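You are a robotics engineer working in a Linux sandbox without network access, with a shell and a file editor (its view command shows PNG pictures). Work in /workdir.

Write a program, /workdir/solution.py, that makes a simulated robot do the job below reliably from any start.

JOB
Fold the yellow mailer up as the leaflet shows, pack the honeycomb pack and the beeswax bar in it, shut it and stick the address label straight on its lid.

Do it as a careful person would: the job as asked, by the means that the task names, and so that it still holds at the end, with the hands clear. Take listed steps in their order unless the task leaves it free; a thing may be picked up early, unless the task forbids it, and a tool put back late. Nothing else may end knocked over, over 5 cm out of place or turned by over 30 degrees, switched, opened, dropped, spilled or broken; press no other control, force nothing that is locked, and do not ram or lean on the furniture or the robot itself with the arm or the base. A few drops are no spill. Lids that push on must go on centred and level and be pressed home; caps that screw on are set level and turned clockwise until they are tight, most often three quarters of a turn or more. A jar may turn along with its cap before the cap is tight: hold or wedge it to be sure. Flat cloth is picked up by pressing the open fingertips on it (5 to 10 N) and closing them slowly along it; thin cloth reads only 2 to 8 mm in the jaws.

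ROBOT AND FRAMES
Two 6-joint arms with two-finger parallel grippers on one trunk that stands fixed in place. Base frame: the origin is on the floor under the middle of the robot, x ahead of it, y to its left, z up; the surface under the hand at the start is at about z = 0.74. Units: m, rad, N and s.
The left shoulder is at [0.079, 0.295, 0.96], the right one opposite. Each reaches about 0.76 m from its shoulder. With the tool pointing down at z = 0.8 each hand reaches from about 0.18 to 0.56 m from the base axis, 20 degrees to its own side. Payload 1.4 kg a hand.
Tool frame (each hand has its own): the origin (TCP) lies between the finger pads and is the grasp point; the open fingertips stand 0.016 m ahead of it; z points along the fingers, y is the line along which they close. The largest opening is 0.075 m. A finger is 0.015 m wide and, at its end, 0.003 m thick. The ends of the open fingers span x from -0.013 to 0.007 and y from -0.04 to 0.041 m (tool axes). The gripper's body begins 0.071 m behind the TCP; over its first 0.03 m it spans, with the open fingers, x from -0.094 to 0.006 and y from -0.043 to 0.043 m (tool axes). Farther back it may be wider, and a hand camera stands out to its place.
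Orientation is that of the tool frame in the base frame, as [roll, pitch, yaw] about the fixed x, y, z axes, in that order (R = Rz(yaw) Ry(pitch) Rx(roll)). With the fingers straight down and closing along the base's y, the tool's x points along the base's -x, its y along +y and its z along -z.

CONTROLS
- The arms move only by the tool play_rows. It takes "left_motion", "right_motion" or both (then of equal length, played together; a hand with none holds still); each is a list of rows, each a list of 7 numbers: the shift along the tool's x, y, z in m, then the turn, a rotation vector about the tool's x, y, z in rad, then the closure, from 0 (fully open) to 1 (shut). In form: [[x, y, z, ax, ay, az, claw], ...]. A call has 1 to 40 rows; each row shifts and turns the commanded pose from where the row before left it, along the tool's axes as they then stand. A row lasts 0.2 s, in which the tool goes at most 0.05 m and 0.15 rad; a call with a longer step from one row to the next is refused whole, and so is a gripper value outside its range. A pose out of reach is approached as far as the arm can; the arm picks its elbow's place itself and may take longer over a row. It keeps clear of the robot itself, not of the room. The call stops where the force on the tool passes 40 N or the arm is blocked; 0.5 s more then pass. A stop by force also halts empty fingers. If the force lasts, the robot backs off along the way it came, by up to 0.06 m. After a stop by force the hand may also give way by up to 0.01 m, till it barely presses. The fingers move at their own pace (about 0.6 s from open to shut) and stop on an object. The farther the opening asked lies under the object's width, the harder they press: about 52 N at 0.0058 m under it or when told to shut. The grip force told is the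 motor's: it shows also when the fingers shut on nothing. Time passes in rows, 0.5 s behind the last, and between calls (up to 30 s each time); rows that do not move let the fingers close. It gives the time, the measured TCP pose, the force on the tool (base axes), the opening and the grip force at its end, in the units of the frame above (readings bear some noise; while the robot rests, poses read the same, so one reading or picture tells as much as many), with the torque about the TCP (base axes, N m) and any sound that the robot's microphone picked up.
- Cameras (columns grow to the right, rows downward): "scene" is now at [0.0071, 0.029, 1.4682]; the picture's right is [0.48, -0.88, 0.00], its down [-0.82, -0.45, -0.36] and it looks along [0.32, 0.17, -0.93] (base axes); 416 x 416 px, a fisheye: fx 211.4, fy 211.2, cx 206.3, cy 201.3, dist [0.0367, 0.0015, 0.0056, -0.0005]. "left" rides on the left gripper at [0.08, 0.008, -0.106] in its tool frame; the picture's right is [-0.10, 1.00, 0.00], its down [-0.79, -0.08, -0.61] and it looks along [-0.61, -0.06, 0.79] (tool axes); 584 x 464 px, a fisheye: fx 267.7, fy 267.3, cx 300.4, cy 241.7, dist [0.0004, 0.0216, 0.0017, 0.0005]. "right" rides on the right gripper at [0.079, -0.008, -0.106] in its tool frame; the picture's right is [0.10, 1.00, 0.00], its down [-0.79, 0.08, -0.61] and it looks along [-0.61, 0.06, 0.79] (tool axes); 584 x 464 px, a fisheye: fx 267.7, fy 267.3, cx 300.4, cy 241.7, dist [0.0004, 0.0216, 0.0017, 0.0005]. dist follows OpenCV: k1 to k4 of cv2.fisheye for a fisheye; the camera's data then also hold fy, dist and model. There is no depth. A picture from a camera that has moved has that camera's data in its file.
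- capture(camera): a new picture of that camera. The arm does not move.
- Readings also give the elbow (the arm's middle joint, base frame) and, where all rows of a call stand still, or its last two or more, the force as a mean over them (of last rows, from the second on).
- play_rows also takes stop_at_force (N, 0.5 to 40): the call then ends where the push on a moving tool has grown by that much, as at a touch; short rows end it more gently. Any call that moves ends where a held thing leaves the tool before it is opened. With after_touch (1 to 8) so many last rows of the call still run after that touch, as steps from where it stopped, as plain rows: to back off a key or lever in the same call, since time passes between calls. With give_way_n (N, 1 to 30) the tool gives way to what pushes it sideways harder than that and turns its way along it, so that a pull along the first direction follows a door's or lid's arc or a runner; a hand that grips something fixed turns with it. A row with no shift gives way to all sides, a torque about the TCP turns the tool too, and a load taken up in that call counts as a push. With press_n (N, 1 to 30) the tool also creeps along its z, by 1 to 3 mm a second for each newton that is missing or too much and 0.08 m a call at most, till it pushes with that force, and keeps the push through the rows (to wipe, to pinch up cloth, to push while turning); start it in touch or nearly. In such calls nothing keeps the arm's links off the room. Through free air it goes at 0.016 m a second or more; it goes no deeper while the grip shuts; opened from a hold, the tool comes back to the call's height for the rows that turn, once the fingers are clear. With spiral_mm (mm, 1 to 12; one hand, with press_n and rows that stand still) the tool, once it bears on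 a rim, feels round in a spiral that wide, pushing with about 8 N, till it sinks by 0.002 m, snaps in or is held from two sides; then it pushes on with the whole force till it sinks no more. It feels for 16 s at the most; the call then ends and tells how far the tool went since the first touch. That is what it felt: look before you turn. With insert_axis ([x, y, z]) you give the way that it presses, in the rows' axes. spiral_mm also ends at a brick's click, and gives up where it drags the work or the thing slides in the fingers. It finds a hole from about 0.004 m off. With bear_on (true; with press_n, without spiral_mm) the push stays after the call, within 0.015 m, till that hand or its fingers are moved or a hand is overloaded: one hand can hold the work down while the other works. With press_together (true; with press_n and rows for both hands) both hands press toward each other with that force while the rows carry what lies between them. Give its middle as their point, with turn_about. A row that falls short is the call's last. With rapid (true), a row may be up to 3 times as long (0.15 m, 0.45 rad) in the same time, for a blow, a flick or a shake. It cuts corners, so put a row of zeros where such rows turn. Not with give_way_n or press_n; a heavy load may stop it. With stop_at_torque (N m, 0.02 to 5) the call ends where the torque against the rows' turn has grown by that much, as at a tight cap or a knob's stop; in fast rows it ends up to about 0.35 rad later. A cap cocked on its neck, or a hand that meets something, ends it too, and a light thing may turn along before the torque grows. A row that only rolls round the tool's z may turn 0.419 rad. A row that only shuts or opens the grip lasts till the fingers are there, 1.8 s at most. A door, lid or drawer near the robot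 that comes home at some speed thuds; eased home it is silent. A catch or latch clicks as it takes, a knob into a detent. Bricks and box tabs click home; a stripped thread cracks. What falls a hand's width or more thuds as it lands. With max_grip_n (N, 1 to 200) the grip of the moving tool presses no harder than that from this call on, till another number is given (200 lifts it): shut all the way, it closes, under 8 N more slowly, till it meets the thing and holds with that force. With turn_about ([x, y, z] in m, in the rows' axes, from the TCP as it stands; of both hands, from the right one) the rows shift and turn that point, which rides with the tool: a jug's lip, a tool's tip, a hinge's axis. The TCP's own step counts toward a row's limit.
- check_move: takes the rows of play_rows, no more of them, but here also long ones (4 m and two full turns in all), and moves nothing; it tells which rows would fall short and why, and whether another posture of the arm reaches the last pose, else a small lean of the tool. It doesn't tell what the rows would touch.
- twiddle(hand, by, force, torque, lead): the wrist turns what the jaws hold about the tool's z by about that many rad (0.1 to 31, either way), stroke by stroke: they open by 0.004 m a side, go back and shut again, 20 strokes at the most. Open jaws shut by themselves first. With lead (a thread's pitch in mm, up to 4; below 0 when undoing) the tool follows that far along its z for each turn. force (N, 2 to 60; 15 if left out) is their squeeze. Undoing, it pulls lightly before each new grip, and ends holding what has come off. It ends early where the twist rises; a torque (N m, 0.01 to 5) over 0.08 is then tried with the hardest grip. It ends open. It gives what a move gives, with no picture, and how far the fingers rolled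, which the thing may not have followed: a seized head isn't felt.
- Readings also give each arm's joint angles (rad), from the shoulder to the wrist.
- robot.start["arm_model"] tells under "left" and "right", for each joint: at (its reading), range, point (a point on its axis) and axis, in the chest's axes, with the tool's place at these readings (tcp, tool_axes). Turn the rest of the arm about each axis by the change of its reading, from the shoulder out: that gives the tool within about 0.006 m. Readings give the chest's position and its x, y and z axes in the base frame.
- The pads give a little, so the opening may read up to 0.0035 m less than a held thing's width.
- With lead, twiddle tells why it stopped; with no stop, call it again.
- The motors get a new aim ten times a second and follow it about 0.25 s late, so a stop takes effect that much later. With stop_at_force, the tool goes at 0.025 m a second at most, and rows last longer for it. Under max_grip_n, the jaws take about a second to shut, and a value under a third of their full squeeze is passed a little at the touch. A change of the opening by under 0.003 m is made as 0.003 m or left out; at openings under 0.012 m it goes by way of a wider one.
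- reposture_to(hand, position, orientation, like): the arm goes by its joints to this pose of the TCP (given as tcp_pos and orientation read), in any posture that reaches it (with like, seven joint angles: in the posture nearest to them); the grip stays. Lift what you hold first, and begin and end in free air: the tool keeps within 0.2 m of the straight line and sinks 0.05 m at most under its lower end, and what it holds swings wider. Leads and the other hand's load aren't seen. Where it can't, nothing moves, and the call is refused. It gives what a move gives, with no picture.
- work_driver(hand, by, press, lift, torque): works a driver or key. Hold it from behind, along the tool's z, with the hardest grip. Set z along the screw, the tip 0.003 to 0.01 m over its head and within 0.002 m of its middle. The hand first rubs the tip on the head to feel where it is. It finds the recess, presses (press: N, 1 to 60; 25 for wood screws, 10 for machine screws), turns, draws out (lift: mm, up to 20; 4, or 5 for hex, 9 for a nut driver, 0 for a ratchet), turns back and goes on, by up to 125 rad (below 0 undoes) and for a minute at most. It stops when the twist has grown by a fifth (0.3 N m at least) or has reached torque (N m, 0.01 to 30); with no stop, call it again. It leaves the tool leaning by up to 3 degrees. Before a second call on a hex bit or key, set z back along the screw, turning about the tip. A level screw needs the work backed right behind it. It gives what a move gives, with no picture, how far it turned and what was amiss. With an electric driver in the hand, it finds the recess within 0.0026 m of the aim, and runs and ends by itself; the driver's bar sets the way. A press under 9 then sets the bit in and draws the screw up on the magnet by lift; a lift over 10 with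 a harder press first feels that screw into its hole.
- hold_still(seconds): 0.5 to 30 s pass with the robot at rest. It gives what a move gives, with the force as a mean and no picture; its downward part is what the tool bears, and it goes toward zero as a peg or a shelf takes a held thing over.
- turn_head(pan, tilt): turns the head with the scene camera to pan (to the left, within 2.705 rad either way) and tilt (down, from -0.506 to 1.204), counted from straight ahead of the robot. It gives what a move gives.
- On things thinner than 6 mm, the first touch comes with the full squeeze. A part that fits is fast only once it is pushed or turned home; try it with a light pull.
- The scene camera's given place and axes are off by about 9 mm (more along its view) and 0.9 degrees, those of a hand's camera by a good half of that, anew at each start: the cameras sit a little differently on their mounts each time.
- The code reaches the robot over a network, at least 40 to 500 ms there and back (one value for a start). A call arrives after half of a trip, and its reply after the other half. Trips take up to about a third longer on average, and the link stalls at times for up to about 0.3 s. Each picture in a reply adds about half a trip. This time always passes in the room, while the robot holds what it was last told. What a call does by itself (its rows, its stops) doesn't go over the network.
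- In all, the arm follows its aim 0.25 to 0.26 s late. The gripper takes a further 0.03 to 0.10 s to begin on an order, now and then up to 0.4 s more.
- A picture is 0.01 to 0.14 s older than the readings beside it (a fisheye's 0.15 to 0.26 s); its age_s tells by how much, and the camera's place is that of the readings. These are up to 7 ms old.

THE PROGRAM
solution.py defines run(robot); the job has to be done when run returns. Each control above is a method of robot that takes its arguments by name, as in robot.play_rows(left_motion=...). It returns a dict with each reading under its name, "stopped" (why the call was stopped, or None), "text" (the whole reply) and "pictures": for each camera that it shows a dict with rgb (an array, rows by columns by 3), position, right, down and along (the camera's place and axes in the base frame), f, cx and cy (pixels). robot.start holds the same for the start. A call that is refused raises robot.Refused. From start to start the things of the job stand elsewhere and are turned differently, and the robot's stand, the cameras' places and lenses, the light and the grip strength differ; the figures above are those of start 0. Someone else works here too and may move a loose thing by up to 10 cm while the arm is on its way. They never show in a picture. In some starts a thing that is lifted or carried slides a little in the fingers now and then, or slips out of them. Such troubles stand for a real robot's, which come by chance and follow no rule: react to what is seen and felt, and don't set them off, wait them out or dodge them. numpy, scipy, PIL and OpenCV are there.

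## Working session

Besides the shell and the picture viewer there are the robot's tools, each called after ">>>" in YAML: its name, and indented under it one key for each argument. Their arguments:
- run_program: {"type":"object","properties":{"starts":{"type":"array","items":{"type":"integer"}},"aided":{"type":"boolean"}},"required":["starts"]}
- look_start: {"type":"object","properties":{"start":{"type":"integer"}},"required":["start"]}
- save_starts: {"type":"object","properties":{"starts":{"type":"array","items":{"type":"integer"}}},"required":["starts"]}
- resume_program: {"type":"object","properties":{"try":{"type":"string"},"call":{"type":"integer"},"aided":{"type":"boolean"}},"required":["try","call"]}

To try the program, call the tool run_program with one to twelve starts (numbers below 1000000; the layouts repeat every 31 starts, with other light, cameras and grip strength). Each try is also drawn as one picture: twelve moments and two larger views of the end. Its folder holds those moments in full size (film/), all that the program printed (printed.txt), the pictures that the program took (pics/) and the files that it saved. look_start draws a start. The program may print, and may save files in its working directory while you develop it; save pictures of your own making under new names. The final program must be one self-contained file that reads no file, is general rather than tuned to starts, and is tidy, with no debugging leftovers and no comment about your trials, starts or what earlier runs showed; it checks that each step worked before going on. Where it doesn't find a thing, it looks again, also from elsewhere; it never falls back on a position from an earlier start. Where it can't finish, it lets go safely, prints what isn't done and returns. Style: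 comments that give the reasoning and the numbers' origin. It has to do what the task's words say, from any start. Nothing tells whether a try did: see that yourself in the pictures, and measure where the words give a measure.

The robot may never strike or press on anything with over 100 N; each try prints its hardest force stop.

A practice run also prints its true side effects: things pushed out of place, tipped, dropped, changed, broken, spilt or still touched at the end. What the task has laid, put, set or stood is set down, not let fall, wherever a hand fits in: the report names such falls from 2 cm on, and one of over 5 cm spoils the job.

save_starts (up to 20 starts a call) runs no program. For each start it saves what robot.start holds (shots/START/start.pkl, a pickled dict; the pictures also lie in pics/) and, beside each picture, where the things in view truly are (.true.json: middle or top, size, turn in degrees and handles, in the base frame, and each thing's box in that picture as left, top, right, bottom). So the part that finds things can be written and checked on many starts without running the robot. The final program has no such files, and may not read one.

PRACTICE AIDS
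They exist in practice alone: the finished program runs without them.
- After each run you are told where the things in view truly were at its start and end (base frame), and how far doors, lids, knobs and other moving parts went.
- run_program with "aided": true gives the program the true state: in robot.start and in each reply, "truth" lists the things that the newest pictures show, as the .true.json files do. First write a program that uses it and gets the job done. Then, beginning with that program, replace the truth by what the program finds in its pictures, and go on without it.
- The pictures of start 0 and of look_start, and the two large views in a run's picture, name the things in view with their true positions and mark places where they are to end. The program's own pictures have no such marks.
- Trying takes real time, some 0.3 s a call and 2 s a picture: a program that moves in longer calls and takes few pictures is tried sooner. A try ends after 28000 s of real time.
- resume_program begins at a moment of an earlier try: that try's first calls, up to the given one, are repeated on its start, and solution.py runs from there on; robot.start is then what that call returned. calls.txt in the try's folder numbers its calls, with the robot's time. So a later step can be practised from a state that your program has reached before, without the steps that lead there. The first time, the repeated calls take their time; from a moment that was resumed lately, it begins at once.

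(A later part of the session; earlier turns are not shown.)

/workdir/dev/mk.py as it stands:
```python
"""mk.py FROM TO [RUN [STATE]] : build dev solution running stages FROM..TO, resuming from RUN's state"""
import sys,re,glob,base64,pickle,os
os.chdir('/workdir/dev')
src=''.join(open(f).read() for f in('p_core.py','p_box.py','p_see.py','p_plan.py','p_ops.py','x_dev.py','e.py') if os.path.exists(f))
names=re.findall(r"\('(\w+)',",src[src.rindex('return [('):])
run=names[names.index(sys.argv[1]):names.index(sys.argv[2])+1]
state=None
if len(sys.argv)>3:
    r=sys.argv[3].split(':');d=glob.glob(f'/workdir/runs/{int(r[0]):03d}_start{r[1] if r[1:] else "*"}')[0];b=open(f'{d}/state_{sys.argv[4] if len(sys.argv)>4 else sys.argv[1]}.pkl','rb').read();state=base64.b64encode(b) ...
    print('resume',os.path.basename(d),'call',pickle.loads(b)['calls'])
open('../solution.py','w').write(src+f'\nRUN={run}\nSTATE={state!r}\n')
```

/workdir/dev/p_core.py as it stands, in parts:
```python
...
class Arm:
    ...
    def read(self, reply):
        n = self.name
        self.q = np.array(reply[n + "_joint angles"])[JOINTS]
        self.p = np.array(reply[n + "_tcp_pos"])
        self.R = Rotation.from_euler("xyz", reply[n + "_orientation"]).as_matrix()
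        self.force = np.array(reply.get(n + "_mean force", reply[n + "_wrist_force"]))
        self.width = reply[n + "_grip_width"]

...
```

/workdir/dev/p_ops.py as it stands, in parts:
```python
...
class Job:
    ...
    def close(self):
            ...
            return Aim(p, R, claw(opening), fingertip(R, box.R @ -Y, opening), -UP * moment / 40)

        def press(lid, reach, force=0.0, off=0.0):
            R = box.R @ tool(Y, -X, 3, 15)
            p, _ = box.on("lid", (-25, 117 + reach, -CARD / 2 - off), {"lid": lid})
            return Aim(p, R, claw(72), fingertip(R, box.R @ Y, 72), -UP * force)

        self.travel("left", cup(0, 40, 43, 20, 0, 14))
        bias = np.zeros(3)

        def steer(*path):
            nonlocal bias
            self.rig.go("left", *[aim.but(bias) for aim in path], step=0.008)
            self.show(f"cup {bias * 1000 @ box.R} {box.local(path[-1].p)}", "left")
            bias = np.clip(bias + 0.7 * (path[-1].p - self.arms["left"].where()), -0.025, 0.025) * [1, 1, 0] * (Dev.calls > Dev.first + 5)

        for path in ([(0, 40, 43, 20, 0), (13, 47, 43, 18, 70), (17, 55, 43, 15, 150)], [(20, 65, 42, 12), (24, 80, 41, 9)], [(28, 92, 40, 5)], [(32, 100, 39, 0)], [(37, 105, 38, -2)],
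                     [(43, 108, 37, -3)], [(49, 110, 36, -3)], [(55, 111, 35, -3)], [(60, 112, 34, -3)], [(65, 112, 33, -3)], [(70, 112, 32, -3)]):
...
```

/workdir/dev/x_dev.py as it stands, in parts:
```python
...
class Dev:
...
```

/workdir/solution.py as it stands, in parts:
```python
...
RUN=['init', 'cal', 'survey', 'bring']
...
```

View /workdir/v.png

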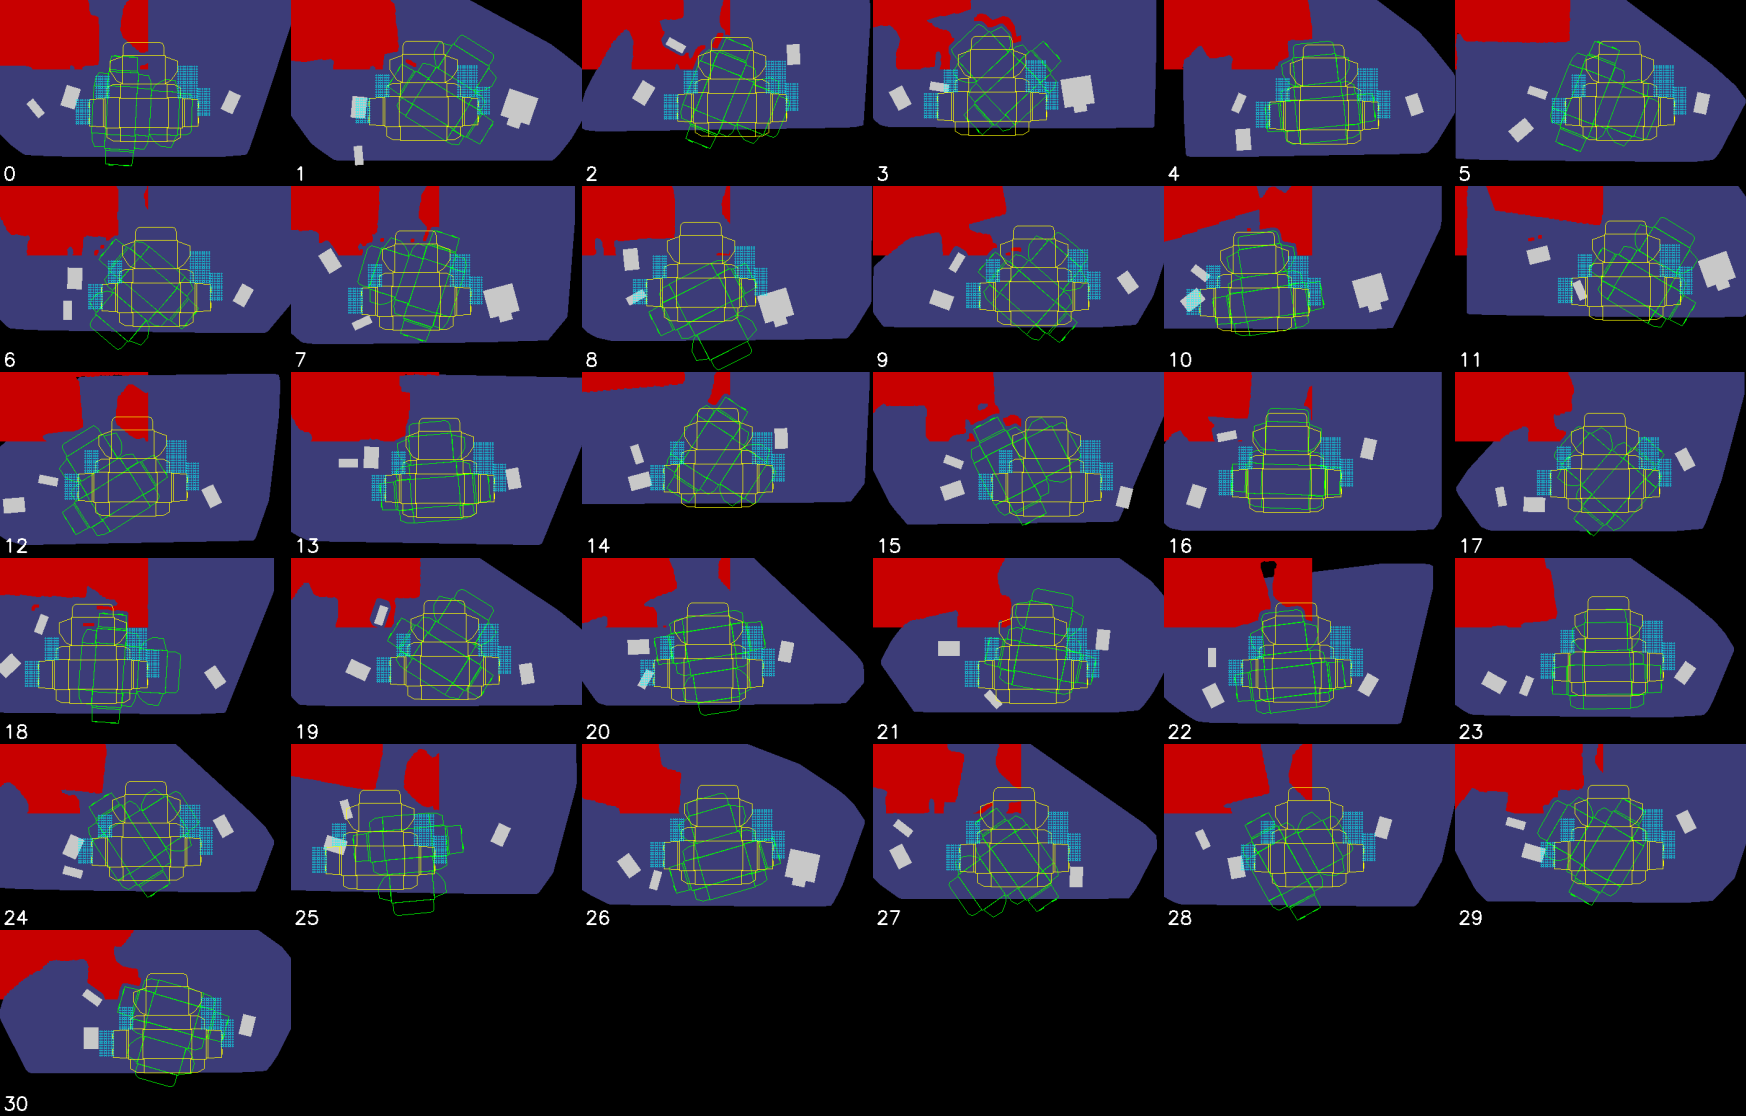

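```bash
cd /workdir/dev; python3 - <<'E'
s=open('p_ops.py').read()
s=s.replace("* [1, 1, 0] * (Dev.calls > Dev.first + 5)","* [1, 1, 0] * (steps > 3)").replace("            nonlocal bias\n","            nonlocal bias, steps\n            steps += 1\n").replace("        bias = np.zeros(3)\n","        bias, steps = np.zeros(3), 0\n")
open('p_ops.py','w').write(s)
E
grep -n "Dev\." p_ops.py; python3 mk.py init look
```

```text
41:        if best[0] < 0.8: print("tight", self.arm.name, Dev.job.tag, round(best[0], 2))
688:            if Dev.true and Dev.true.angles["tuck"] < path[-1][1] - 30: return
```

>>> run_program:
  starts: [5,6,19,23]
  aided: true

```text
start 5: the program ran to its end; ended at 785 s after 377 calls; force stops 0; side effects: hp label is still touched; picture: runs/050_start5/film.png
truly, at the start (base frame, m): yellow mailer middle [0.462, 0.065, 0.741], turned 159.0 degrees; honeycomb pack middle [0.324, 0.332, 0.753], turned 130.0 degrees; yellow mailer inside top [0.46, 0.061, 0.743], turned 159.0 degrees; beeswax bar middle [0.475, 0.266, 0.75], turned 71.0 degrees; address label middle [0.432, -0.396, 0.815], turned -102.0 degrees; yellow mailer right lid wing middle [0.298, -0.06, 0.741], turned to 0.0 degrees (shut 90.0, open 0.0); yellow mailer lid middle [0.399, -0.098, 0.741], turned to -0.0 degrees (shut 90.0, open 0.0); yellow mailer tuck flap middle [0.37, -0.175, 0.741], turned to -0.0 degrees (shut 90.0, open 0.0); yellow mailer right back ear middle [0.318, 0.027, 0.741], turned to 0.0 degrees (shut 90.0, open 0.0); yellow mailer back wall middle [0.43, -0.017, 0.741], turned to -0.0 degrees (shut 90.0, open 0.0); yellow mailer left lid wing middle [0.5, -0.138, 0.741], turned to 0.0 degrees (shut 90.0, open 0.0);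 yellow mailer right outer wall middle [0.343, 0.111, 0.741], turned to -0.0 degrees (shut 90.0, open 0.0); yellow mailer right wall top middle [0.312, 0.122, 0.741], turned to 0.0 degrees (shut 90.0, open 0.0); yellow mailer left back ear middle [0.544, -0.059, 0.741], turned to 0.0 degrees (shut 90.0, open 0.0); yellow mailer right inner wall middle [0.283, 0.134, 0.741], turned to 0.0 degrees (shut 90.0, open 0.0); yellow mailer left outer wall middle [0.581, 0.019, 0.741], turned to -0.0 degrees (shut 90.0, open 0.0)
truly, at the end (base frame, m): yellow mailer middle [0.399, 0.076, 0.741], turned -95.0 degrees; honeycomb pack middle [0.402, 0.105, 0.756], turned 175.0 degrees; yellow mailer inside top [0.403, 0.076, 0.743], turned -95.0 degrees; beeswax bar middle [0.402, 0.033, 0.753], turned 175.0 degrees; address label middle [0.417, -0.393, 0.882], turned -100.0 degrees; label feeder middle [0.474, -0.404, 0.777], turned -102.0 degrees; yellow mailer right wall top middle [0.391, -0.019, 0.8], turned to 82.3 degrees (shut 90.0, open 0.0); yellow mailer right lid wing middle [0.396, -0.009, 0.829], turned to 94.3 degrees (shut 90.0, open 0.0); yellow mailer right inner wall middle [0.391, -0.015, 0.772], turned to 97.0 degrees (shut 90.0, open 0.0); suction nozzle middle [0.4, 0.816, 0.765], turned -90.0 degrees; beeswax cake middle [0.79, -0.45, 0.756], turned -90.0 degrees; yellow mailer left lid wing middle [0.411, 0.16, 0.829], turned to 96.0 degrees (shut 90.0, open 0.0); yellow mailer left wall top middle [0.407, 0.171, 0.8], turned to 83.1 degrees (shut 90.0, open 0.0)
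truly, parts that move: yellow mailer right lid wing turns from 90 (shut) to 0 (open) degrees: 0 at the start, 0 to 162.5 on the way, 94.3 at the end; yellow mailer lid turns from 90 (shut) to 0 (open) degrees: -0 at the start, -0.9 to 76 on the way, 41.9 at the end; yellow mailer tuck flap turns from 90 (shut) to 0 (open) degrees: -0 at the start, -0 to 102.2 on the way, 54.8 at the end; yellow mailer right back ear turns from 90 (shut) to 0 (open) degrees: 0 at the start, 0 to 155 on the way, 89.5 at the end; yellow mailer back wall turns from 90 (shut) to 0 (open) degrees: -0 at the start, -2.1 to 91.3 on the way, 89.6 at the end; yellow mailer left lid wing turns from 90 (shut) to 0 (open) degrees: 0 at the start, 0 to 165.5 on the way, 96 at the end; yellow mailer right outer wall turns from 90 (shut) to 0 (open) degrees: -0 at the start, -0 to 90.2 on the way, 89.6 at the end; yellow mailer right wall top turns from 90 (shut) to 0 (open) degrees: 0 at the start, 0 to 99 on the way, 82.3 at the end

start 6: the program ran to its end; ended at 692 s after 310 calls; force stops 0; side effects: hp mailer right back ear is still touched; picture: runs/050_start6/film.png
truly, at the start (base frame, m): yellow mailer middle [0.455, 0.0, 0.741], turned 50.0 degrees; honeycomb pack middle [0.476, 0.297, 0.753], turned 178.0 degrees; yellow mailer inside top [0.452, 0.003, 0.743], turned 50.0 degrees; beeswax bar middle [0.348, 0.326, 0.75], turned -1.0 degrees; address label middle [0.408, -0.382, 0.815], turned -119.0 degrees; yellow mailer right lid wing middle [0.391, 0.197, 0.741], turned to 0.0 degrees (shut 90.0, open 0.0); yellow mailer tuck flap middle [0.259, 0.167, 0.741], turned to -0.0 degrees (shut 90.0, open 0.0); yellow mailer lid middle [0.322, 0.113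, 0.741], turned to -0.0 degrees (shut 90.0, open 0.0); yellow mailer left back ear middle [0.311, -0.036, 0.741], turned to 0.0 degrees (shut 90.0, open 0.0); yellow mailer left inner wall middle [0.331, -0.146, 0.741], turned to 0.0 degrees (shut 90.0, open 0.0); yellow mailer left wall top middle [0.352, -0.122, 0.741], turned to 0.0 degrees (shut 90.0, open 0.0); yellow mailer left lid wing middle [0.251, 0.031, 0.741], turned to 0.0 degrees (shut 90.0, open 0.0); yellow mailer left outer wall middle [0.373, -0.097, 0.741], turned to -0.0 degrees (shut 90.0, open 0.0); yellow mailer right back ear middle [0.467, 0.149, 0.741], turned to 0.0 degrees (shut 90.0, open 0.0); yellow mailer back wall middle [0.388, 0.057, 0.741], turned to -0.0 degrees (shut 90.0, open 0.0); yellow mailer left front ear middle [0.443, -0.148, 0.741], turned to -0.0 degrees (shut 90.0, open 0.0)
truly, at the end (base frame, m): yellow mailer middle [0.42, -0.021, 0.741], turned -90.0 degrees; honeycomb pack middle [0.476, 0.297, 0.753], turned 178.0 degrees; yellow mailer inside top [0.424, -0.021, 0.743], turned -90.0 degrees; beeswax bar middle [0.348, 0.326, 0.75], turned -1.0 degrees; address label middle [0.408, -0.382, 0.815], turned -119.0 degrees; yellow mailer right back ear middle [0.452, -0.116, 0.769], turned to 89.7 degrees (shut 90.0, open 0.0); yellow mailer right front ear middle [0.384, -0.115, 0.771], turned to 90.8 degrees (shut 90.0, open 0.0); yellow mailer right outer wall middle [0.419, -0.148, 0.742], turned to 0.4 degrees (shut 90.0, open 0.0); yellow mailer left front ear middle [0.385, 0.074, 0.771], turned to 91.1 degrees (shut 90.0, open 0.0); yellow mailer right wall top middle [0.419, -0.181, 0.742], turned to -0.1 degrees (shut 90.0, open 0.0); yellow mailer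 left back ear middle [0.453, 0.075, 0.769], turned to 88.4 degrees (shut 90.0, open 0.0); yellow mailer left lid wing middle [0.48, 0.087, 0.858], turned to 0.2 degrees (shut 90.0, open 0.0); yellow mailer right lid wing middle [0.478, -0.129, 0.858], turned to 0.2 degrees (shut 90.0, open 0.0); yellow mailer left outer wall middle [0.421, 0.107, 0.742], turned to 0.1 degrees (shut 90.0, open 0.0); yellow mailer right inner wall middle [0.419, -0.212, 0.742], turned to -0.0 degrees (shut 90.0, open 0.0); yellow mailer back wall middle [0.479, -0.021, 0.771], turned to 89.9 degrees (shut 90.0, open 0.0)
truly, parts that move: yellow mailer right lid wing turns from 90 (shut) to 0 (open) degrees: 0 at the start, 0 to 0.3 on the way, 0.2 at the end; yellow mailer tuck flap turns from 90 (shut) to 0 (open) degrees: -0 at the start, -0 to 0.4 on the way, 0.3 at the end; yellow mailer lid turns from 90 (shut) to 0 (open) degrees: -0 at the start, -0.1 to 0.1 on the way, -0 at the end; yellow mailer left back ear turns from 90 (shut) to 0 (open) degrees: 0 at the start, 0 to 151 on the way, 88.4 at the end; yellow mailer left inner wall turns from 90 (shut) to 0 (open) degrees: 0 at the start, -0.9 to 0.9 on the way, 0.8 at the end; yellow mailer left wall top turns from 90 (shut) to 0 (open) degrees: 0 at the start, -0.8 to 1 on the way, 0.9 at the end; yellow mailer left lid wing turns from 90 (shut) to 0 (open) degrees: 0 at the start, 0 to 0.3 on the way, 0.2 at the end; yellow mailer left outer wall turns from 90 (shut) to 0 (open) degrees: -0 at the start, -0 to 1.1 on the way, 0.1 at the end

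start 19: the program ran to its end; ended at 575 s after 263 calls; force stops 1, the hardest at 40 N; side effects: hp mailer left side is still touched; hp mailer left inner is still touched; picture: runs/050_start19/film.png
truly, at the start (base frame, m): yellow mailer middle [0.447, -0.003, 0.741], turned -122.0 degrees; honeycomb pack middle [0.397, 0.328, 0.753], turned -115.0 degrees; yellow mailer inside top [0.45, -0.005, 0.743], turned -122.0 degrees; beeswax bar middle [0.617, 0.235, 0.75], turned 161.0 degrees; address label middle [0.382, -0.352, 0.815], turned -81.0 degrees; yellow mailer right front ear middle [0.309, -0.06, 0.741], turned to -0.0 degrees (shut 90.0, open 0.0); yellow mailer right wall top middle [0.362, -0.138, 0.741], turned to 0.0 degrees (shut 90.0, open 0.0); yellow mailer right inner wall middle [0.346, -0.166, 0.741], turned to 0.0 degrees (shut 90.0, open 0.0); yellow mailer right outer wall middle [0.379, -0.111, 0.741], turned to -0.0 degrees (shut 90.0, open 0.0); yellow mailer left front ear middle [0.437, 0.146, 0.741], turned to -0.0 degrees (shut 90.0, open 0.0); yellow mailer front wall middle [0.372, 0.044, 0.741], turned to 0.0 degrees (shut 90.0, open 0.0); yellow mailer right back ear middle [0.457, -0.151, 0.741], turned to 0.0 degrees (shut 90.0, open 0.0); yellow mailer left outer wall middle [0.514, 0.106, 0.741], turned to -0.0 degrees (shut 90.0, open 0.0); yellow mailer left wall top middle [0.531, 0.133, 0.741], turned to 0.0 degrees (shut 90.0, open 0.0); yellow mailer left inner wall middle [0.548, 0.16, 0.741], turned to 0.0 degrees (shut 90.0, open 0.0); yellow mailer back wall middle [0.522, -0.049, 0.741], turned to -0.0 degrees (shut 90.0, open 0.0)
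truly, at the end (base frame, m): yellow mailer middle [0.401, 0.068, 0.741], turned -91.0 degrees; honeycomb pack middle [0.402, 0.35, 0.753], turned -1.0 degrees; yellow mailer inside top [0.405, 0.068, 0.743], turned -91.0 degrees; address label middle [0.382, -0.352, 0.815], turned -81.0 degrees; yellow mailer left front ear middle [0.368, 0.163, 0.77], turned to 90.0 degrees (shut 90.0, open 0.0); yellow mailer left wall top middle [0.402, 0.162, 0.8], turned to 88.1 degrees (shut 90.0, open 0.0); yellow mailer left inner wall middle [0.402, 0.16, 0.771], turned to 92.4 degrees (shut 90.0, open 0.0); yellow mailer left outer wall middle [0.402, 0.166, 0.771], turned to 90.4 degrees (shut 90.0, open 0.0); yellow mailer left back ear middle [0.436, 0.163, 0.77], turned to 90.0 degrees (shut 90.0, open 0.0); yellow mailer right lid wing middle [0.463, -0.041, 0.858], turned to 0.1 degrees (shut 90.0, open 0.0); yellow mailer right front ear middle [0.366, -0.026, 0.77], turned to 91.1 degrees (shut 90.0, open 0.0); yellow mailer right back ear middle [0.434, -0.034, 0.77], turned to 75.1 degrees (shut 90.0, open 0.0); yellow mailer front wall middle [0.341, 0.069, 0.77], turned to 88.2 degrees (shut 90.0, open 0.0); yellow mailer lid middle [0.464, 0.067, 0.857], turned to 0.2 degrees (shut 90.0, open 0.0); yellow mailer left lid wing middle [0.465, 0.176, 0.858], turned to 0.1 degrees (shut 90.0, open 0.0); yellow mailer right outer wall middle [0.399, -0.059, 0.742], turned to 0.2 degrees (shut 90.0, open 0.0)
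truly, parts that move: yellow mailer right front ear turns from 90 (shut) to 0 (open) degrees: -0 at the start, -27.2 to 155.4 on the way, 91.1 at the end; yellow mailer right wall top turns from 90 (shut) to 0 (open) degrees: 0 at the start, 0 to 31.6 on the way, 9.8 at the end; yellow mailer right inner wall turns from 90 (shut) to 0 (open) degrees: 0 at the start, 0 to 16.7 on the way, 1.6 at the end; yellow mailer right outer wall turns from 90 (shut) to 0 (open) degrees: -0 at the start, -0 to 2.4 on the way, 0.2 at the end; yellow mailer left front ear turns from 90 (shut) to 0 (open) degrees: -0 at the start, -27.2 to 154.6 on the way, 90 at the end; yellow mailer front wall turns from 90 (shut) to 0 (open) degrees: 0 at the start, 0 to 146.1 on the way, 88.2 at the end; yellow mailer right back ear turns from 90 (shut) to 0 (open) degrees: 0 at the start, 0 to 152.1 on the way, 75.1 at the end; yellow mailer left outer wall turns from 90 (shut) to 0 (open) degrees: -0 at the start, -0 to 90.4 on the way, 90.4 at the end

start 23: the program ran to its end; ended at 545 s after 248 calls; force stops 0; side effects: hp mailer left side is still touched; hp mailer left inner is still touched; picture: runs/050_start23/film.png
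truly, at the start (base frame, m): yellow mailer middle [0.359, -0.012, 0.741], turned -89.0 degrees; honeycomb pack middle [0.346, 0.441, 0.753], turned -119.0 degrees; yellow mailer inside top [0.363, -0.011, 0.743], turned -89.0 degrees; beeswax bar middle [0.333, 0.31, 0.75], turned 158.0 degrees; address label middle [0.385, -0.329, 0.815], turned -125.0 degrees; yellow mailer right outer wall middle [0.36, -0.139, 0.741], turned to -0.0 degrees (shut 90.0, open 0.0); yellow mailer right front ear middle [0.274, -0.133, 0.741], turned to -0.0 degrees (shut 90.0, open 0.0); yellow mailer right wall top middle [0.361, -0.171, 0.741], turned to 0.0 degrees (shut 90.0, open 0.0); yellow mailer front wall middle [0.271, -0.012, 0.741], turned to 0.0 degrees (shut 90.0, open 0.0); yellow mailer right inner wall middle [0.361, -0.203, 0.741], turned to 0.0 degrees (shut 90.0, open 0.0); yellow mailer right back ear middle [0.447, -0.132, 0.741], turned to 0.0 degrees (shut 90.0, open 0.0); yellow mailer back wall middle [0.447, -0.011, 0.741], turned to -0.0 degrees (shut 90.0, open 0.0); yellow mailer left inner wall middle [0.357, 0.18, 0.741], turned to 0.0 degrees (shut 90.0, open 0.0); yellow mailer left front ear middle [0.271, 0.109, 0.741], turned to -0.0 degrees (shut 90.0, open 0.0); yellow mailer left outer wall middle [0.358, 0.116, 0.741], turned to -0.0 degrees (shut 90.0, open 0.0); yellow mailer right lid wing middle [0.536, -0.118, 0.741], turned to 0.0 degrees (shut 90.0, open 0.0)
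truly, at the end (base frame, m): yellow mailer middle [0.403, 0.078, 0.741], turned -90.0 degrees; honeycomb pack middle [0.346, 0.441, 0.753], turned -119.0 degrees; yellow mailer inside top [0.407, 0.078, 0.743], turned -90.0 degrees; beeswax bar middle [0.431, 0.361, 0.75], turned -180.0 degrees; address label middle [0.385, -0.329, 0.815], turned -125.0 degrees; yellow mailer left front ear middle [0.369, 0.173, 0.77], turned to 90.0 degrees (shut 90.0, open 0.0); yellow mailer left wall top middle [0.403, 0.172, 0.8], turned to 80.4 degrees (shut 90.0, open 0.0); yellow mailer left inner wall middle [0.403, 0.17, 0.772], turned to 100.0 degrees (shut 90.0, open 0.0); yellow mailer left outer wall middle [0.403, 0.176, 0.771], turned to 90.4 degrees (shut 90.0, open 0.0); yellow mailer left back ear middle [0.436, 0.173, 0.769], turned to 90.0 degrees (shut 90.0, open 0.0); yellow mailer right lid wing middle [0.464, -0.03, 0.858], turned to 0.0 degrees (shut 90.0, open 0.0); yellow mailer right front ear middle [0.37, -0.017, 0.77], turned to 90.7 degrees (shut 90.0, open 0.0); yellow mailer right back ear middle [0.438, -0.024, 0.769], turned to 74.6 degrees (shut 90.0, open 0.0); yellow mailer front wall middle [0.343, 0.078, 0.77], turned to 88.1 degrees (shut 90.0, open 0.0); yellow mailer lid middle [0.464, 0.078, 0.857], turned to -0.7 degrees (shut 90.0, open 0.0); yellow mailer left lid wing middle [0.464, 0.187, 0.858], turned to 0.1 degrees (shut 90.0, open 0.0)
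truly, parts that move: yellow mailer right outer wall turns from 90 (shut) to 0 (open) degrees: -0 at the start, -0 to 0.9 on the way, -0 at the end; yellow mailer right front ear turns from 90 (shut) to 0 (open) degrees: -0 at the start, -23.1 to 155.4 on the way, 90.7 at the end; yellow mailer right wall top turns from 90 (shut) to 0 (open) degrees: 0 at the start, -0.2 to 27.3 on the way, 6.9 at the end; yellow mailer front wall turns from 90 (shut) to 0 (open) degrees: 0 at the start, 0 to 144.6 on the way, 88.1 at the end; yellow mailer right inner wall turns from 90 (shut) to 0 (open) degrees: 0 at the start, 0 to 22.7 on the way, 5.4 at the end; yellow mailer right back ear turns from 90 (shut) to 0 (open) degrees: 0 at the start, 0 to 156.1 on the way, 74.6 at the end; yellow mailer back wall turns from 90 (shut) to 0 (open) degrees: -0 at the start, -0 to 89.7 on the way, 89.6 at the end; yellow mailer left inner wall turns from 90 (shut) to 0 (open) degrees: 0 at the start, 0 to 112.2 on the way, 100 at the end
```

```bash
cd /workdir/dev; cat > lg.sh <<'E'
# compact log of a run: lg.sh RUN:START [from-stage [to-stage]] 
d=$(ls -d /workdir/runs/$(printf %03d ${1%%:*})_start${1##*:})
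awk -v a="${2:-init}" -v b="${3:-zzz}" '/^== /{if(p&&s==b)exit; s=$2; if(s==a)p=1} p' $d/log.txt | grep -v "${X:-^pitch\|^hold\| let \|located$}" | sed -E 's/([0-9])\.[0-9]? /\1 /g; s/([0-9])\.[0-9]?\]/\1]/g; s/\[ +/[/g; s/ +/ /g; s/ \]/]/g; s/ w0 g3[0-9]//g; s/np.float64//g' | cut -c1-${W:-190}
E
chmod +x lg.sh; ./lg.sh 50:5
```

```text
== init 0 0 0
== cal 1 3 2
== survey 72 42 127
 spot scene feeder (474,-409,78) score0.77 found1.00 err(-0.2,-5.4,-0.4)
 spot scene label (428,-400,78) score0.82 found1.00 err(-4.0,-4.0,0.4)
 spot scene bar (475,260,73) score0.66 found1.00 err(0.2,-5.7,1.6)
 spot scene pack (329,329,126) score0.82 found1.00 err(4.9,-2.8,-4.4)
stations [((0.4), (-0.01)), ((0.4), (0.01)), ((0.39), (0.07))]
== bring 72 43 135
grip ((0, 1), (0, -1))
 MOVED bar [0.475, 0.266, 0.75] 71 -> [0.39, 0.289, 0.75] 82 0
 spot left bar (525,204,104) score0.17 found0.01 err(134.7,-85.1,22.5)
 spot scene bar (391,283,79) score0.67 found0.86 err(1.3,-6.3,-2.7)
tight left bring 0.23
 MOVED bar [0.39, 0.289, 0.75] 82 -> [0.399, 0.285, 0.75] 83 0
26 nudged l:[97 -173 42] lag[0 1 -2] F[-0 -0 -1] w0 g44 M(2,-5,0)
 spot scene bar (400,278,82) score0.65 found0.93 err(1.3,-6.7,-1.2)
grip ((0, 1), (0, -1))
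 spot left bar (400,283,82) score0.86 found0.77 err(1.5,-2.0,-1.0)
30 taken l:[138 -184 8] lag[0 0 1] F[0 0 1] w29 g23 M(2,-5,0)
32 over l:[92 -253 22] lag[-0 -0 0] F[5 3 0] w29 g24 M(2,-5,0)
34 down l:[92 -254 9] lag[-0 -0 2] F[0 0 2] w29 g24 M(2,-5,0)
 look (462,65,159) err(-1.5,4.9,-0.5) found0.81 moved(2,-5,0)
39 press l:[76 -108 0] lag[1 -3 -1] F[-1 0 6] w0 g47 r:[59 197 0] lag[-0 2 -2] F[-1 -1 6] w0 g42 M(2,-5,0)
40 dragged l:[75 -103 1] lag[0 1 -1] F[-2 -2 7] w0 g46 r:[55 199 1] lag[-4 4 -1] F[5 -4 6] w0 g43 M(-17,-6,-9)
41 steered l:[75 -103 1] lag[0 2 -1] F[-3 1 7] w0 g46 r:[55 199 0] lag[-8 8 -1] F[4 -1 9] w0 g43 M(-17,-6,-9)
42 steered l:[75 -103 1] lag[0 3 -1] F[-2 2 8] w0 g46 r:[55 198 1] lag[-13 12 -1] F[-1 4 10] w0 g43 M(-17,-6,-9)
 look (427,4,-149) err(3.3,3.8,-0.1) found0.65 moved(-17,-6,-9)
 look (427,4,-149) err(3.1,4.1,-0.1) found0.61 moved(-3,-4,0)
46 press l:[-121 -91 -0] lag[-1 -1 -2] F[3 -3 8] w0 g46 r:[136 17 0] lag[0 3 -2] F[2 0 5] w0 g43 M(-3,-4,0)
47 dragged l:[-120 -91 0] lag[-0 -1 -1] F[-0 5 7] w0 g46 r:[134 24 0] lag[-0 9 -2] F[2 -6 6] w0 g42 M(-5,7,-5)
48 steered l:[-120 -92 0] lag[-1 -3 -1] F[-2 2 5] w0 g46 r:[133 23 0] lag[-1 17 -2] F[2 2 7] w0 g42 M(-5,7,-5)
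49 steered l:[-120 -92 0] lag[-2 -5 -1] F[-1 0 6] w0 g46 r:[133 23 0] lag[-3 26 -2] F[1 4 7] w0 g42 M(-5,7,-5)
 look (406,-4,-95) err(6.0,-0.2,-0.2) found0.63 moved(-6,6,-5)
 look (406,-4,-95) err(5.5,0.2,-0.4) found0.76 moved(-6,0,0)
53 press l:[-196 -31 0] lag[-1 0 -2] F[0 2 6] w0 g46 r:[32 -75 0] lag[1 0 -2] F[2 -2 6] w0 g42 M(-5,-0,0)
54 dragged l:[-195 -32 0] lag[-0 -2 -1] F[-0 4 6] w0 g46 r:[34 -78 -0] lag[4 -3 -2] F[-4 2 9] w0 g43 M(-4,0,-2)
55 steered l:[-195 -33 0] lag[-1 -5 -1] F[-1 0 6] w0 g46 r:[33 -78 -0] lag[8 -7 -2] F[-0 -0 9] w0 g43 M(-4,-0,-2)
56 steered l:[-195 -32 0] lag[-2 -8 -1] F[-2 0 7] w0 g46 r:[32 -78 -0] lag[10 -10 -2] F[0 -1 10] w0 g43 M(-4,-0,-2)
 look (400,-6,-92) err(5.2,-0.3,-0.4) found0.73 moved(-4,0,-2)
== cal2 176 88 245
== rbe 235 119 305
 look (400,-6,-92) err(5.5,1.1,0.0) found0.92 moved(-5,-2,0)
75 hold l:[-54 24 -1] lag[0 -0 -3] F[-1 -3 17] w0 g46 M(-6,-1,0)
77 touch r:[153 81 0] lag[-0 -0 2] F[-0 -4 3] M(-6,-1,0)
78 pushed r:[144 81 1] lag[-2 -0 2] F[9 1 3] w30 g4 M(-6,-1,0)
79 cracked r:[134 81 35] lag[-0 -0 -5] F[5 0 0] w30 g2 M(-6,-1,0) Rbe=38
82 raised r:[126 81 23] lag[-1 -0 -3] F[1 -0 -1] M(-6,-1,0) Rbe=44
83 half r:[94 82 42] lag[3 -0 -0] F[0 2 -0] M(-6,-1,0) Rbe=90
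84 folded r:[57 82 19] lag[1 0 0] F[5 -6 1] M(-6,-1,0) Rbe=155
86 free r:[109 81 41] lag[1 -1 -2] F[-2 5 -0] M(-6,-1,0) Rbe=92
== cf 274 134 344
 look (400,-6,-92) err(5.5,1.3,-0.5) found0.77 moved(-6,-1,0)
91 hold l:[-19 -85 -1] lag[-4 -4 -4] F[-0 1 18] w0 g46 M(-5,-1,0)
94 pinched r:[95 91 35] lag[0 -1 -1] F[-2 5 0] w2 g60 M(-5,-1,0) Rbe=90
95 tipped l:[-19 -85 -1] lag[-4 -4 -4] F[-0 -0 18] w0 g46 r:[94 28 127] lag[-0 -1 -2] F[-2 4 -3] w2 g60 M(-5,-22,1) tilt43 front=43 back=-2
98 laid r:[95 93 38] lag[0 0 1] F[2 -7 1] w2 g60 M(-6,3,0) tilt1 front=21 back=-0
== front 304 148 376
 look (403,-6,-92) err(6.0,1.3,-0.5) found0.75 moved(-6,2,0)
103 hold r:[45 18 -2] lag[5 -3 -4] F[-0 1 18] w0 g46 M(-6,-2,1)
106 under l:[-60 -105 5] lag[1 1 1] F[-1 -2 1] M(-6,-2,0)
107 raised l:[-61 -90 30] lag[0 6 0] F[0 -3 -5] w32 g2 M(-6,-1,0) front=48
108 half l:[-63 -55 47] lag[-1 1 1] F[-2 -6 0] w29 g2 M(-7,0,-1) front=89
109 folded l:[-62 -19 28] lag[-0 0 4] F[-3 -4 16] M(-7,0,-1) front=141 Lfe=-11 Rfe=-11
111 free l:[-61 -76 44] lag[0 -0 -0] F[1 2 -1] M(-7,0,-1) front=85 Lfe=-8 Rfe=-8
== lfe 340 161 411
 look (405,-5,-93) err(6.2,0.6,-0.1) found0.62 moved(-7,0,-1) Lfe0/-8 Rfe0/-8
115 hold r:[44 23 -1] lag[4 1 -4] F[0 -1 18] w0 g46 M(-6,-1,0)
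118 pinched l:[-129 -62 37] lag[0 0 -0] F[0 0 1] w2 g60 M(-6,-1,0) front=86 Lfe=-4
119 ear l:[-112 -31 39] lag[-0 -1 -0] F[-2 -4 -1] w2 g60 M(-6,-1,0) Lfe=59
120 ear l:[-78 -30 40] lag[-1 -0 0] F[-2 0 -0] w2 g60 M(-6,-1,0) Lfe=119
121 ear l:[-63 -45 39] lag[-2 0 0] F[0 4 1] w2 g60 M(-6,-1,0) Lfe=155
== lbe 379 175 451
 look (405,-5,-93) err(6.0,1.1,-0.4) found0.69 moved(-6,-1,0) Rfe0/-8
128 hold r:[59 21 -1] lag[4 -3 -3] F[1 -1 19] w0 g46 M(-6,-1,0)
130 touch l:[-154 81 -0] lag[-0 -0 1] F[-0 -2 1] M(-6,-1,0)
131 pushed l:[-145 81 -0] lag[2 -0 1] F[-10 -5 1] w30 g4 M(-6,-1,0)
132 cracked l:[-134 81 35] lag[0 -0 -4] F[-5 -2 1] w30 g2 M(-6,-1,0) Lbe=40
135 raised l:[-122 81 24] lag[5 -1 -0] F[-2 -2 -0] M(-6,-1,0) Lbe=51
136 half l:[-93 81 43] lag[-2 -0 0] F[-2 -3 0] M(-6,-1,0) Lbe=92
137 folded l:[-57 81 20] lag[-1 -0 2] F[-1 -1 0] M(-6,-1,0) Lbe=152
139 free l:[-108 81 41] lag[-0 -0 -1] F[2 5 -0] M(-6,-1,0) Lbe=91
== lc 414 191 485
 look (405,-5,-93) err(5.4,1.2,-0.5) found0.75 moved(-6,-1,0) Rfe0/-8
142 touch l:[-224 -7 -0] lag[-0 -0 1] F[0 -1 2] M(-5,-1,0)
143 pushed l:[-214 -7 -1] lag[2 -0 0] F[-10 -0 1] w30 g4 M(-5,-1,0)
144 cracked l:[-194 -6 47] lag[0 0 -4] F[-3 3 -0] w30 g2 M(-5,-1,0) Lt=31 Li=20
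== swap 425 198 496
 look (405,-5,-93) err(5.7,1.2,-0.5) found0.75 moved(-5,-1,0) Lt0/10 Rfe0/-8
== rfe 430 201 501
 look (405,-5,-93) err(5.9,1.5,-0.6) found0.87 moved(-6,-1,1) Lt0/10 Rfe0/-8
150 hold l:[-42 16 -3] lag[-2 -5 -5] F[1 2 18] w0 g45 M(-6,-2,1)
153 pinched r:[130 -56 39] lag[0 -0 0] F[2 -2 0] w1 g60 M(-6,-2,0) front=87 Rfe=9
154 ear r:[112 -31 40] lag[-0 -1 0] F[1 -3 2] w1 g60 M(-6,-2,0) Rfe=59
155 ear r:[77 -29 41] lag[0 0 1] F[-1 0 1] w2 g60 M(-6,-2,0) Rfe=119
156 ear r:[62 -46 40] lag[0 -0 1] F[-5 2 2] w2 g60 M(-6,-2,0) Rfe=155
== rc 469 214 542
 look (405,-5,-93) err(4.6,1.8,-0.6) found0.65 moved(-6,-2,0) Lt0/10
162 touch r:[225 -6 1] lag[1 0 3] F[-0 -0 1] M(-5,-2,1)
163 pushed r:[215 -6 1] lag[-1 0 1] F[9 -1 0] w30 g5 M(-5,-2,1)
164 cracked r:[194 -6 51] lag[-0 0 -2] F[2 4 -0] w30 g1 M(-5,-2,1) Ro=3 Rt=33 Ri=16
== raise 480 221 553
 look (405,-5,-93) err(5.2,1.4,-0.4) found0.78 moved(-5,-2,1) Lt0/10 Rt0/11
172 pinched r:[96 91 38] lag[1 -1 1] F[0 0 1] w2 g60 M(-5,-2,0)
173 up r:[95 67 47] lag[0 -2 -1] F[-1 1 6] w2 g60 M(-5,-2,0) back=29
176 pinched l:[-95 68 48] lag[-0 -1 -1] F[0 1 1] w2 g60 M(-6,-2,0)
180 up l:[-94 42 46] lag[0 -2 -2] F[0 0 7] w2 g60 M(-5,-2,0) back=58
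183 pinched r:[95 45 51] lag[1 0 2] F[1 -3 1] w1 g60 M(-5,-2,1)
187 up r:[96 22 35] lag[1 -1 0] F[-0 -3 10] w1 g60 M(-5,-1,1) back=88
188 bear r:[94 21 34] lag[-0 -2 -0] F[3 -4 13] w2 g60 M(-5,-1,1) Rbe=92
== lr 522 244 597
 look (405,-5,-92) err(4.1,1.5,-0.9) found0.77 moved(-5,-1,1) Lt0/10 Rt0/11
190 beside l:[-227 -15 6] lag[-0 -1 -0] F[-0 0 3] w0 g46 M(-4,-1,1)
191 (178, 47) l:[-183 -11 43] lag[-5 2 -3] F[-3 1 -2] w0 g46 M(-3,-1,1) Lo=7 Lt=34 Li=18
192 (78, 78) l:[-75 -12 83] lag[2 1 5] F[-1 -2 4] M(-3,-1,1) Lo=84 Lt=41 Li=15
193 (73, 15) l:[-70 -8 19] lag[2 5 4] F[1 -0 3] w26 g1 M(-2,-1,1) Lo=90 Lt=99 Li=56
194 shut l:[-91 -7 17] lag[2 6 7] F[2 -3 17] w8 g60 M(-0,0,1) Lt=69 Li=111
195 eased l:[-91 -7 16] lag[3 6 6] F[0 -3 13] w9 g11 M(-0,0,1) Lt=78 Li=102
 >> heard: click, click
196 wiped l:[-92 -1 6] lag[1 12 2] F[1 -4 9] w9 g6 M(-0,0,1) Lt=82 Li=98
198 open l:[-81 -12 5] lag[0 1 -1] F[1 2 -2] M(-0,-1,2) Rbe=94
201 pressed l:[-95 -21 55] lag[-3 -7 -5] F[0 0 13] w0 g41 M(-0,-1,2)
202 off l:[-92 -13 73] lag[-0 0 -1] F[0 0 -2] w0 g40 M(-0,-1,2)
== shift 552 259 635
 look (405,-9,-91) err(2.2,1.8,-0.3) found0.55 moved(-0,-1,2) Lt96/82 Rt0/11
205 pinched l:[-94 -14 34] lag[0 -0 0] F[0 -0 1] w8 g60 M(-3,-1,0) front=88
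209 carried l:[-88 -10 35] lag[5 3 1] F[2 3 0] w8 g60 M(2,3,1) tilt1
210 bear l:[-88 -14 32] lag[5 -0 -1] F[-0 4 10] w8 g60 M(1,3,0)
== rr 565 268 654
 look (403,9,-90) err(5.9,0.6,0.1) found0.60 moved(1,3,0) Rt0/11
212 beside r:[228 -14 8] lag[1 -0 1] F[0 -0 1] w0 g46 M(-6,-0,-0)
213 (178, 47) r:[184 -8 47] lag[6 5 0] F[3 0 -1] w0 g45 M(-7,0,1) Ro=2 Rt=44 Ri=15
214 (78, 78) r:[78 -11 82] lag[0 2 4] F[2 -2 3] M(-7,0,1) Ro=69 Rt=65 Ri=13
215 (73, 15) r:[72 -7 20] lag[-1 6 5] F[-0 0 4] w26 g1 M(-8,0,1) Ro=90 Rt=99 Ri=56
216 shut r:[94 -7 15] lag[-0 6 5] F[0 -1 7] w8 g60 M(-8,0,1) Rbe=90 Rt=70 Ri=110
217 eased r:[93 -7 15] lag[-0 6 5] F[1 -3 7] w9 g10 M(-8,0,1) Rt=72 Ri=108
 >> heard: click, click
218 wiped r:[94 -2 6] lag[0 11 2] F[1 -5 9] w9 g6 M(-8,0,1) Rt=82 Ri=98
220 open r:[84 -11 7] lag[2 2 0] F[-0 1 -2] M(-7,-1,0)
223 pressed r:[98 -20 57] lag[6 -6 -3] F[0 0 14] w0 g42 M(-7,-1,0)
224 off r:[93 -13 74] lag[1 0 -0] F[-0 0 -1] w0 g42 M(-7,-1,0)
== go 595 283 696
 look (402,10,-89) err(9.1,1.2,-0.4) found0.40 moved(-7,-1,0) Rt95/82
225 carried l:[-87 -17 32] lag[16 -0 -1] F[5 1 11] w8 g60 M(7,-2,1) tilt2
== pack 606 289 707
 look (384,76,-90) err(7.5,3.3,-0.8) found0.93 moved(-6,-6,-0) Rt94/82
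tight left pack 0.78
grip ((40, -1), (40, -1))
 spot left bar (469,327,-1) score0.83 found0.68 err(0.6,-5.6,-1.2)
232 taken l:[-260 77 6] lag[-0 -0 -0] F[-0 -0 0] w29 g24 M(-7,-3,1)
234 over l:[39 2 80] lag[-2 -1 -1] F[-2 -2 0] w29 g22 M(-7,-4,1)
236 down l:[42 3 9] lag[0 -0 -0] F[0 -0 1] w29 g24 M(-7,-4,1)
tight left pack 0.72
grip ((40, 1), (40, -1))
 spot left pack (328,325,130) score0.90 found0.59 err(3.7,-7.1,-0.5)
241 taken l:[-254 -64 5] lag[0 -0 -1] F[0 -0 0] w56 g24 M(-7,-3,1)
243 over l:[-31 0 79] lag[-1 -3 -2] F[-3 -2 -0] w56 g24 M(-7,-4,1)
245 down l:[-30 2 9] lag[-0 -1 -0] F[0 0 1] w56 g24 M(-7,-4,1)
== rw 655 310 750
 look (384,76,-90) err(7.9,3.3,-0.7) found0.72 moved(-7,-4,1) Rt94/82
250 pinched l:[-54 59 158] lag[0 0 -1] F[-0 3 0] w2 g60 M(-8,-3,1)
 MOVED pack [0.386, 0.104, 0.756] 179 -> [0.39, 0.103, 0.757] 178 0
253 wing r:[116 63 135] lag[1 -1 -0] F[0 6 -1] l:[-54 62 159] lag[0 3 -1] F[-1 2 -0] w2 g60 M(-7,-0,-0) Rw=38
254 wing r:[82 51 140] lag[-1 1 4] F[3 0 0] l:[-53 60 159] lag[1 1 -0] F[-1 -5 -1] w2 g60 M(-8,-1,-0) tilt1 Rw=93
255 wing r:[62 57 139] lag[1 6 3] F[4 -4 0] l:[-54 56 158] lag[0 -2 -1] F[-2 1 -1] w2 g60 M(-9,-4,1) Rw=144
256 wing r:[57 55 137] lag[3 0 1] F[3 -4 0] w10 g1 l:[-56 59 158] lag[-1 0 -1] F[-0 -1 0] w2 g60 M(-10,-1,1) Rw=162
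257 held r:[56 55 137] lag[3 0 1] F[3 -3 1] w10 g1 M(-10,-1,1)
258 wing r:[82 55 135] lag[0 1 -0] F[0 -2 -0] l:[-56 59 158] lag[-1 0 -1] F[-0 0 0] w2 g60 M(-10,-1,1) Rw=95
259 wing r:[140 56 135] lag[1 1 -0] F[-0 4 -0] l:[-56 60 158] lag[-1 1 -1] F[0 0 0] w2 g60 M(-10,-1,1)
== lw 687 325 788
 look (386,78,-90) err(5.5,3.0,-0.7) found0.93 moved(-10,-1,1) Rt95/82
264 pinched r:[56 58 162] lag[1 -0 2] F[0 0 2] w2 g60 M(-6,-3,1)
267 wing l:[-115 64 134] lag[0 -0 -1] F[-2 6 -1] r:[55 62 163] lag[0 3 3] F[0 1 1] w2 g60 M(-6,-1,1) Lw=39
268 wing l:[-82 50 136] lag[1 0 0] F[-3 2 0] r:[53 59 163] lag[-1 0 3] F[2 0 -0] w2 g60 M(-6,-1,1) Lw=99
269 wing l:[-61 58 136] lag[-1 6 0] F[-2 4 -0] r:[54 57 162] lag[-0 -1 2] F[2 -1 1] w2 g60 M(-6,-1,1) back=90 Lw=148
270 wing l:[-56 55 135] lag[-2 0 -0] F[-2 2 1] w10 g2 r:[56 59 162] lag[1 0 2] F[2 -4 -0] w2 g60 M(-6,-0,0) Lw=166
271 held l:[-56 56 135] lag[-2 0 -1] F[-2 1 1] w10 g1 M(-6,-0,0)
272 wing l:[-83 54 135] lag[-1 0 -0] F[0 -1 0] r:[56 60 162] lag[1 1 2] F[1 -2 -0] w2 g60 M(-6,-0,0) Lw=102
273 wing l:[-140 54 136] lag[-1 -0 0] F[2 -4 0] r:[56 60 162] lag[1 1 2] F[0 -3 0] w2 g60 M(-6,-0,0) Lw=96
== tuck 713 340 821
 look (389,78,-91) err(4.8,3.6,-0.6) found0.92 moved(-6,-0,0) Rt95/82
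277 hold r:[100 -27 56] lag[6 -2 -4] F[1 -0 9] w0 g43 M(-4,-4,0) front=89
tuck to 78
280 pinched l:[-45 59 204] lag[-0 0 -0] F[-0 -0 -0] w2 g60 M(-5,-4,1)
281 tuck l:[-46 29 180] lag[-1 0 0] F[-4 -0 5] w2 g60 M(-5,-3,0) tuck=79
== close 739 351 853
 look (389,78,-91) err(3.1,2.8,-0.8) found0.73 moved(-5,-4,1) Lt93/83 Rt95/82
287 cup [0 0 0] [-25 -15 183] l:[-25 -13 180] lag[-0 1 -2] F[2 5 2] M(-3,-3,1) lid=15 tuck=59
288 cup [0 0 0] [-25 -27 155] l:[-27 -31 152] lag[-2 -3 -2] F[2 3 4] M(-3,-3,1) lid=25 tuck=78
289 cup [0 0 0] [-25 -30 141] l:[-27 -36 138] lag[-2 -6 -3] F[2 1 4] M(-3,-3,1) lid=30 tuck=86
290 cup [0 0 0] [-25 -31 131] l:[-28 -41 128] lag[-3 -9 -2] F[1 0 4] w42 g2 M(-3,-3,1) lid=36 tuck=88
291 cup [2 6 0] [-25 -34 121] l:[-28 -42 118] lag[-5 -14 -2] F[0 -2 6] w39 g2 M(-3,-3,1) lid=42 tuck=92
292 cup [4 12 0] [-25 -38 111] l:[-28 -43 108] lag[-7 -18 -3] F[-1 -4 7] w39 g3 M(-3,-3,1) lid=48 tuck=98
293 cup [6 16 0] [-25 -41 101] l:[-27 -45 98] lag[-9 -20 -3] F[-1 -4 8] w40 g3 M(-3,-2,1) lid=56 tuck=102
 MOVED pack [0.391, 0.106, 0.756] 179 -> [0.395, 0.106, 0.756] 178 0
294 cup [8 19 0] [-25 -44 91] l:[-27 -47 87] lag[-11 -21 -4] F[-1 -4 8] w43 g3 M(-3,1,-1) lid=64 tuck=96
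295 cup [10 21 0] [-25 -46 83] l:[-26 -46 83] lag[-12 -21 -0] F[-2 -7 17] w46 g2 M(-3,3,-1) lid=68 tuck=92
 MOVED pack [0.395, 0.106, 0.756] 177 -> [0.401, 0.105, 0.756] 175 0
296 cup [11 21 0] [-25 -48 74] l:[-25 -46 70] lag[-12 -20 -4] F[-2 -4 4] w50 g2 M(-1,7,-4) lid=76 tuck=82
== label 756 363 873
 look (399,76,-95) err(3.8,1.9,-0.2) found0.45 moved(-1,7,-4) lid0/76 tuck41/81 Rt93/82
 spot scene feeder (452,-97,173) score0.49 found0.25 err(-22.1,306.8,-84.7)
 spot scene feeder (474,-409,77) score0.65 found1.00 err(0.3,-5.4,-0.7)
 spot scene label (428,-400,78) score0.83 found1.00 err(-3.7,-3.6,0.1)
peel (1, 45)
 spot right label (430,-403,258) score0.87 found0.96 err(-1.7,-7.1,0.5)
302 at r:[469 44 81] lag[1 -2 -0] F[-0 -2 1] M(-4,-2,0) lid=42 tuck=55
303 shut r:[469 43 78] lag[1 -3 -1] F[0 -1 2] M(-4,-2,0)
304 shut r:[470 49 88] lag[2 3 5] F[-0 -1 3] w0 g60 M(-4,-2,0)
305 peeled r:[469 35 165] lag[2 -0 -0] F[-1 0 -2] w0 g60 M(-4,-2,0)
== lay 784 377 902
FAILED ValueError('need at least one array to concatenate')
 File "solution.py", line 1544, in lay
 room = self.room("left", beside=[grip(8).but(claw=claw(14))], but=PANELS)
 File "solution.py", line 964, in room
 [fold if isinstance(fold, np.ndarray) else self.box.standing(fold, but) for fold in folds] + [thing.points() for name, thing in self.things.items() if name not in but])
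 ~~~~~~~~~~~~~~~~~^^^^^^^^^^^
 File "solution.py", line 383, in standing
 points = np.vstack([FACES[name] @ R.T + t for name, (R, t) in self.frames(angles).items() if name not in but])
 return _nx.concatenate(arrs, 0, dtype=dtype, casting=casting)
 ~~~~~~~~~~~~~~~^^^^^^^^^^^^^^^^^^^^^^^^^^^^^^^^^^^^^^^
ValueError: need at least one array to concatenate
```

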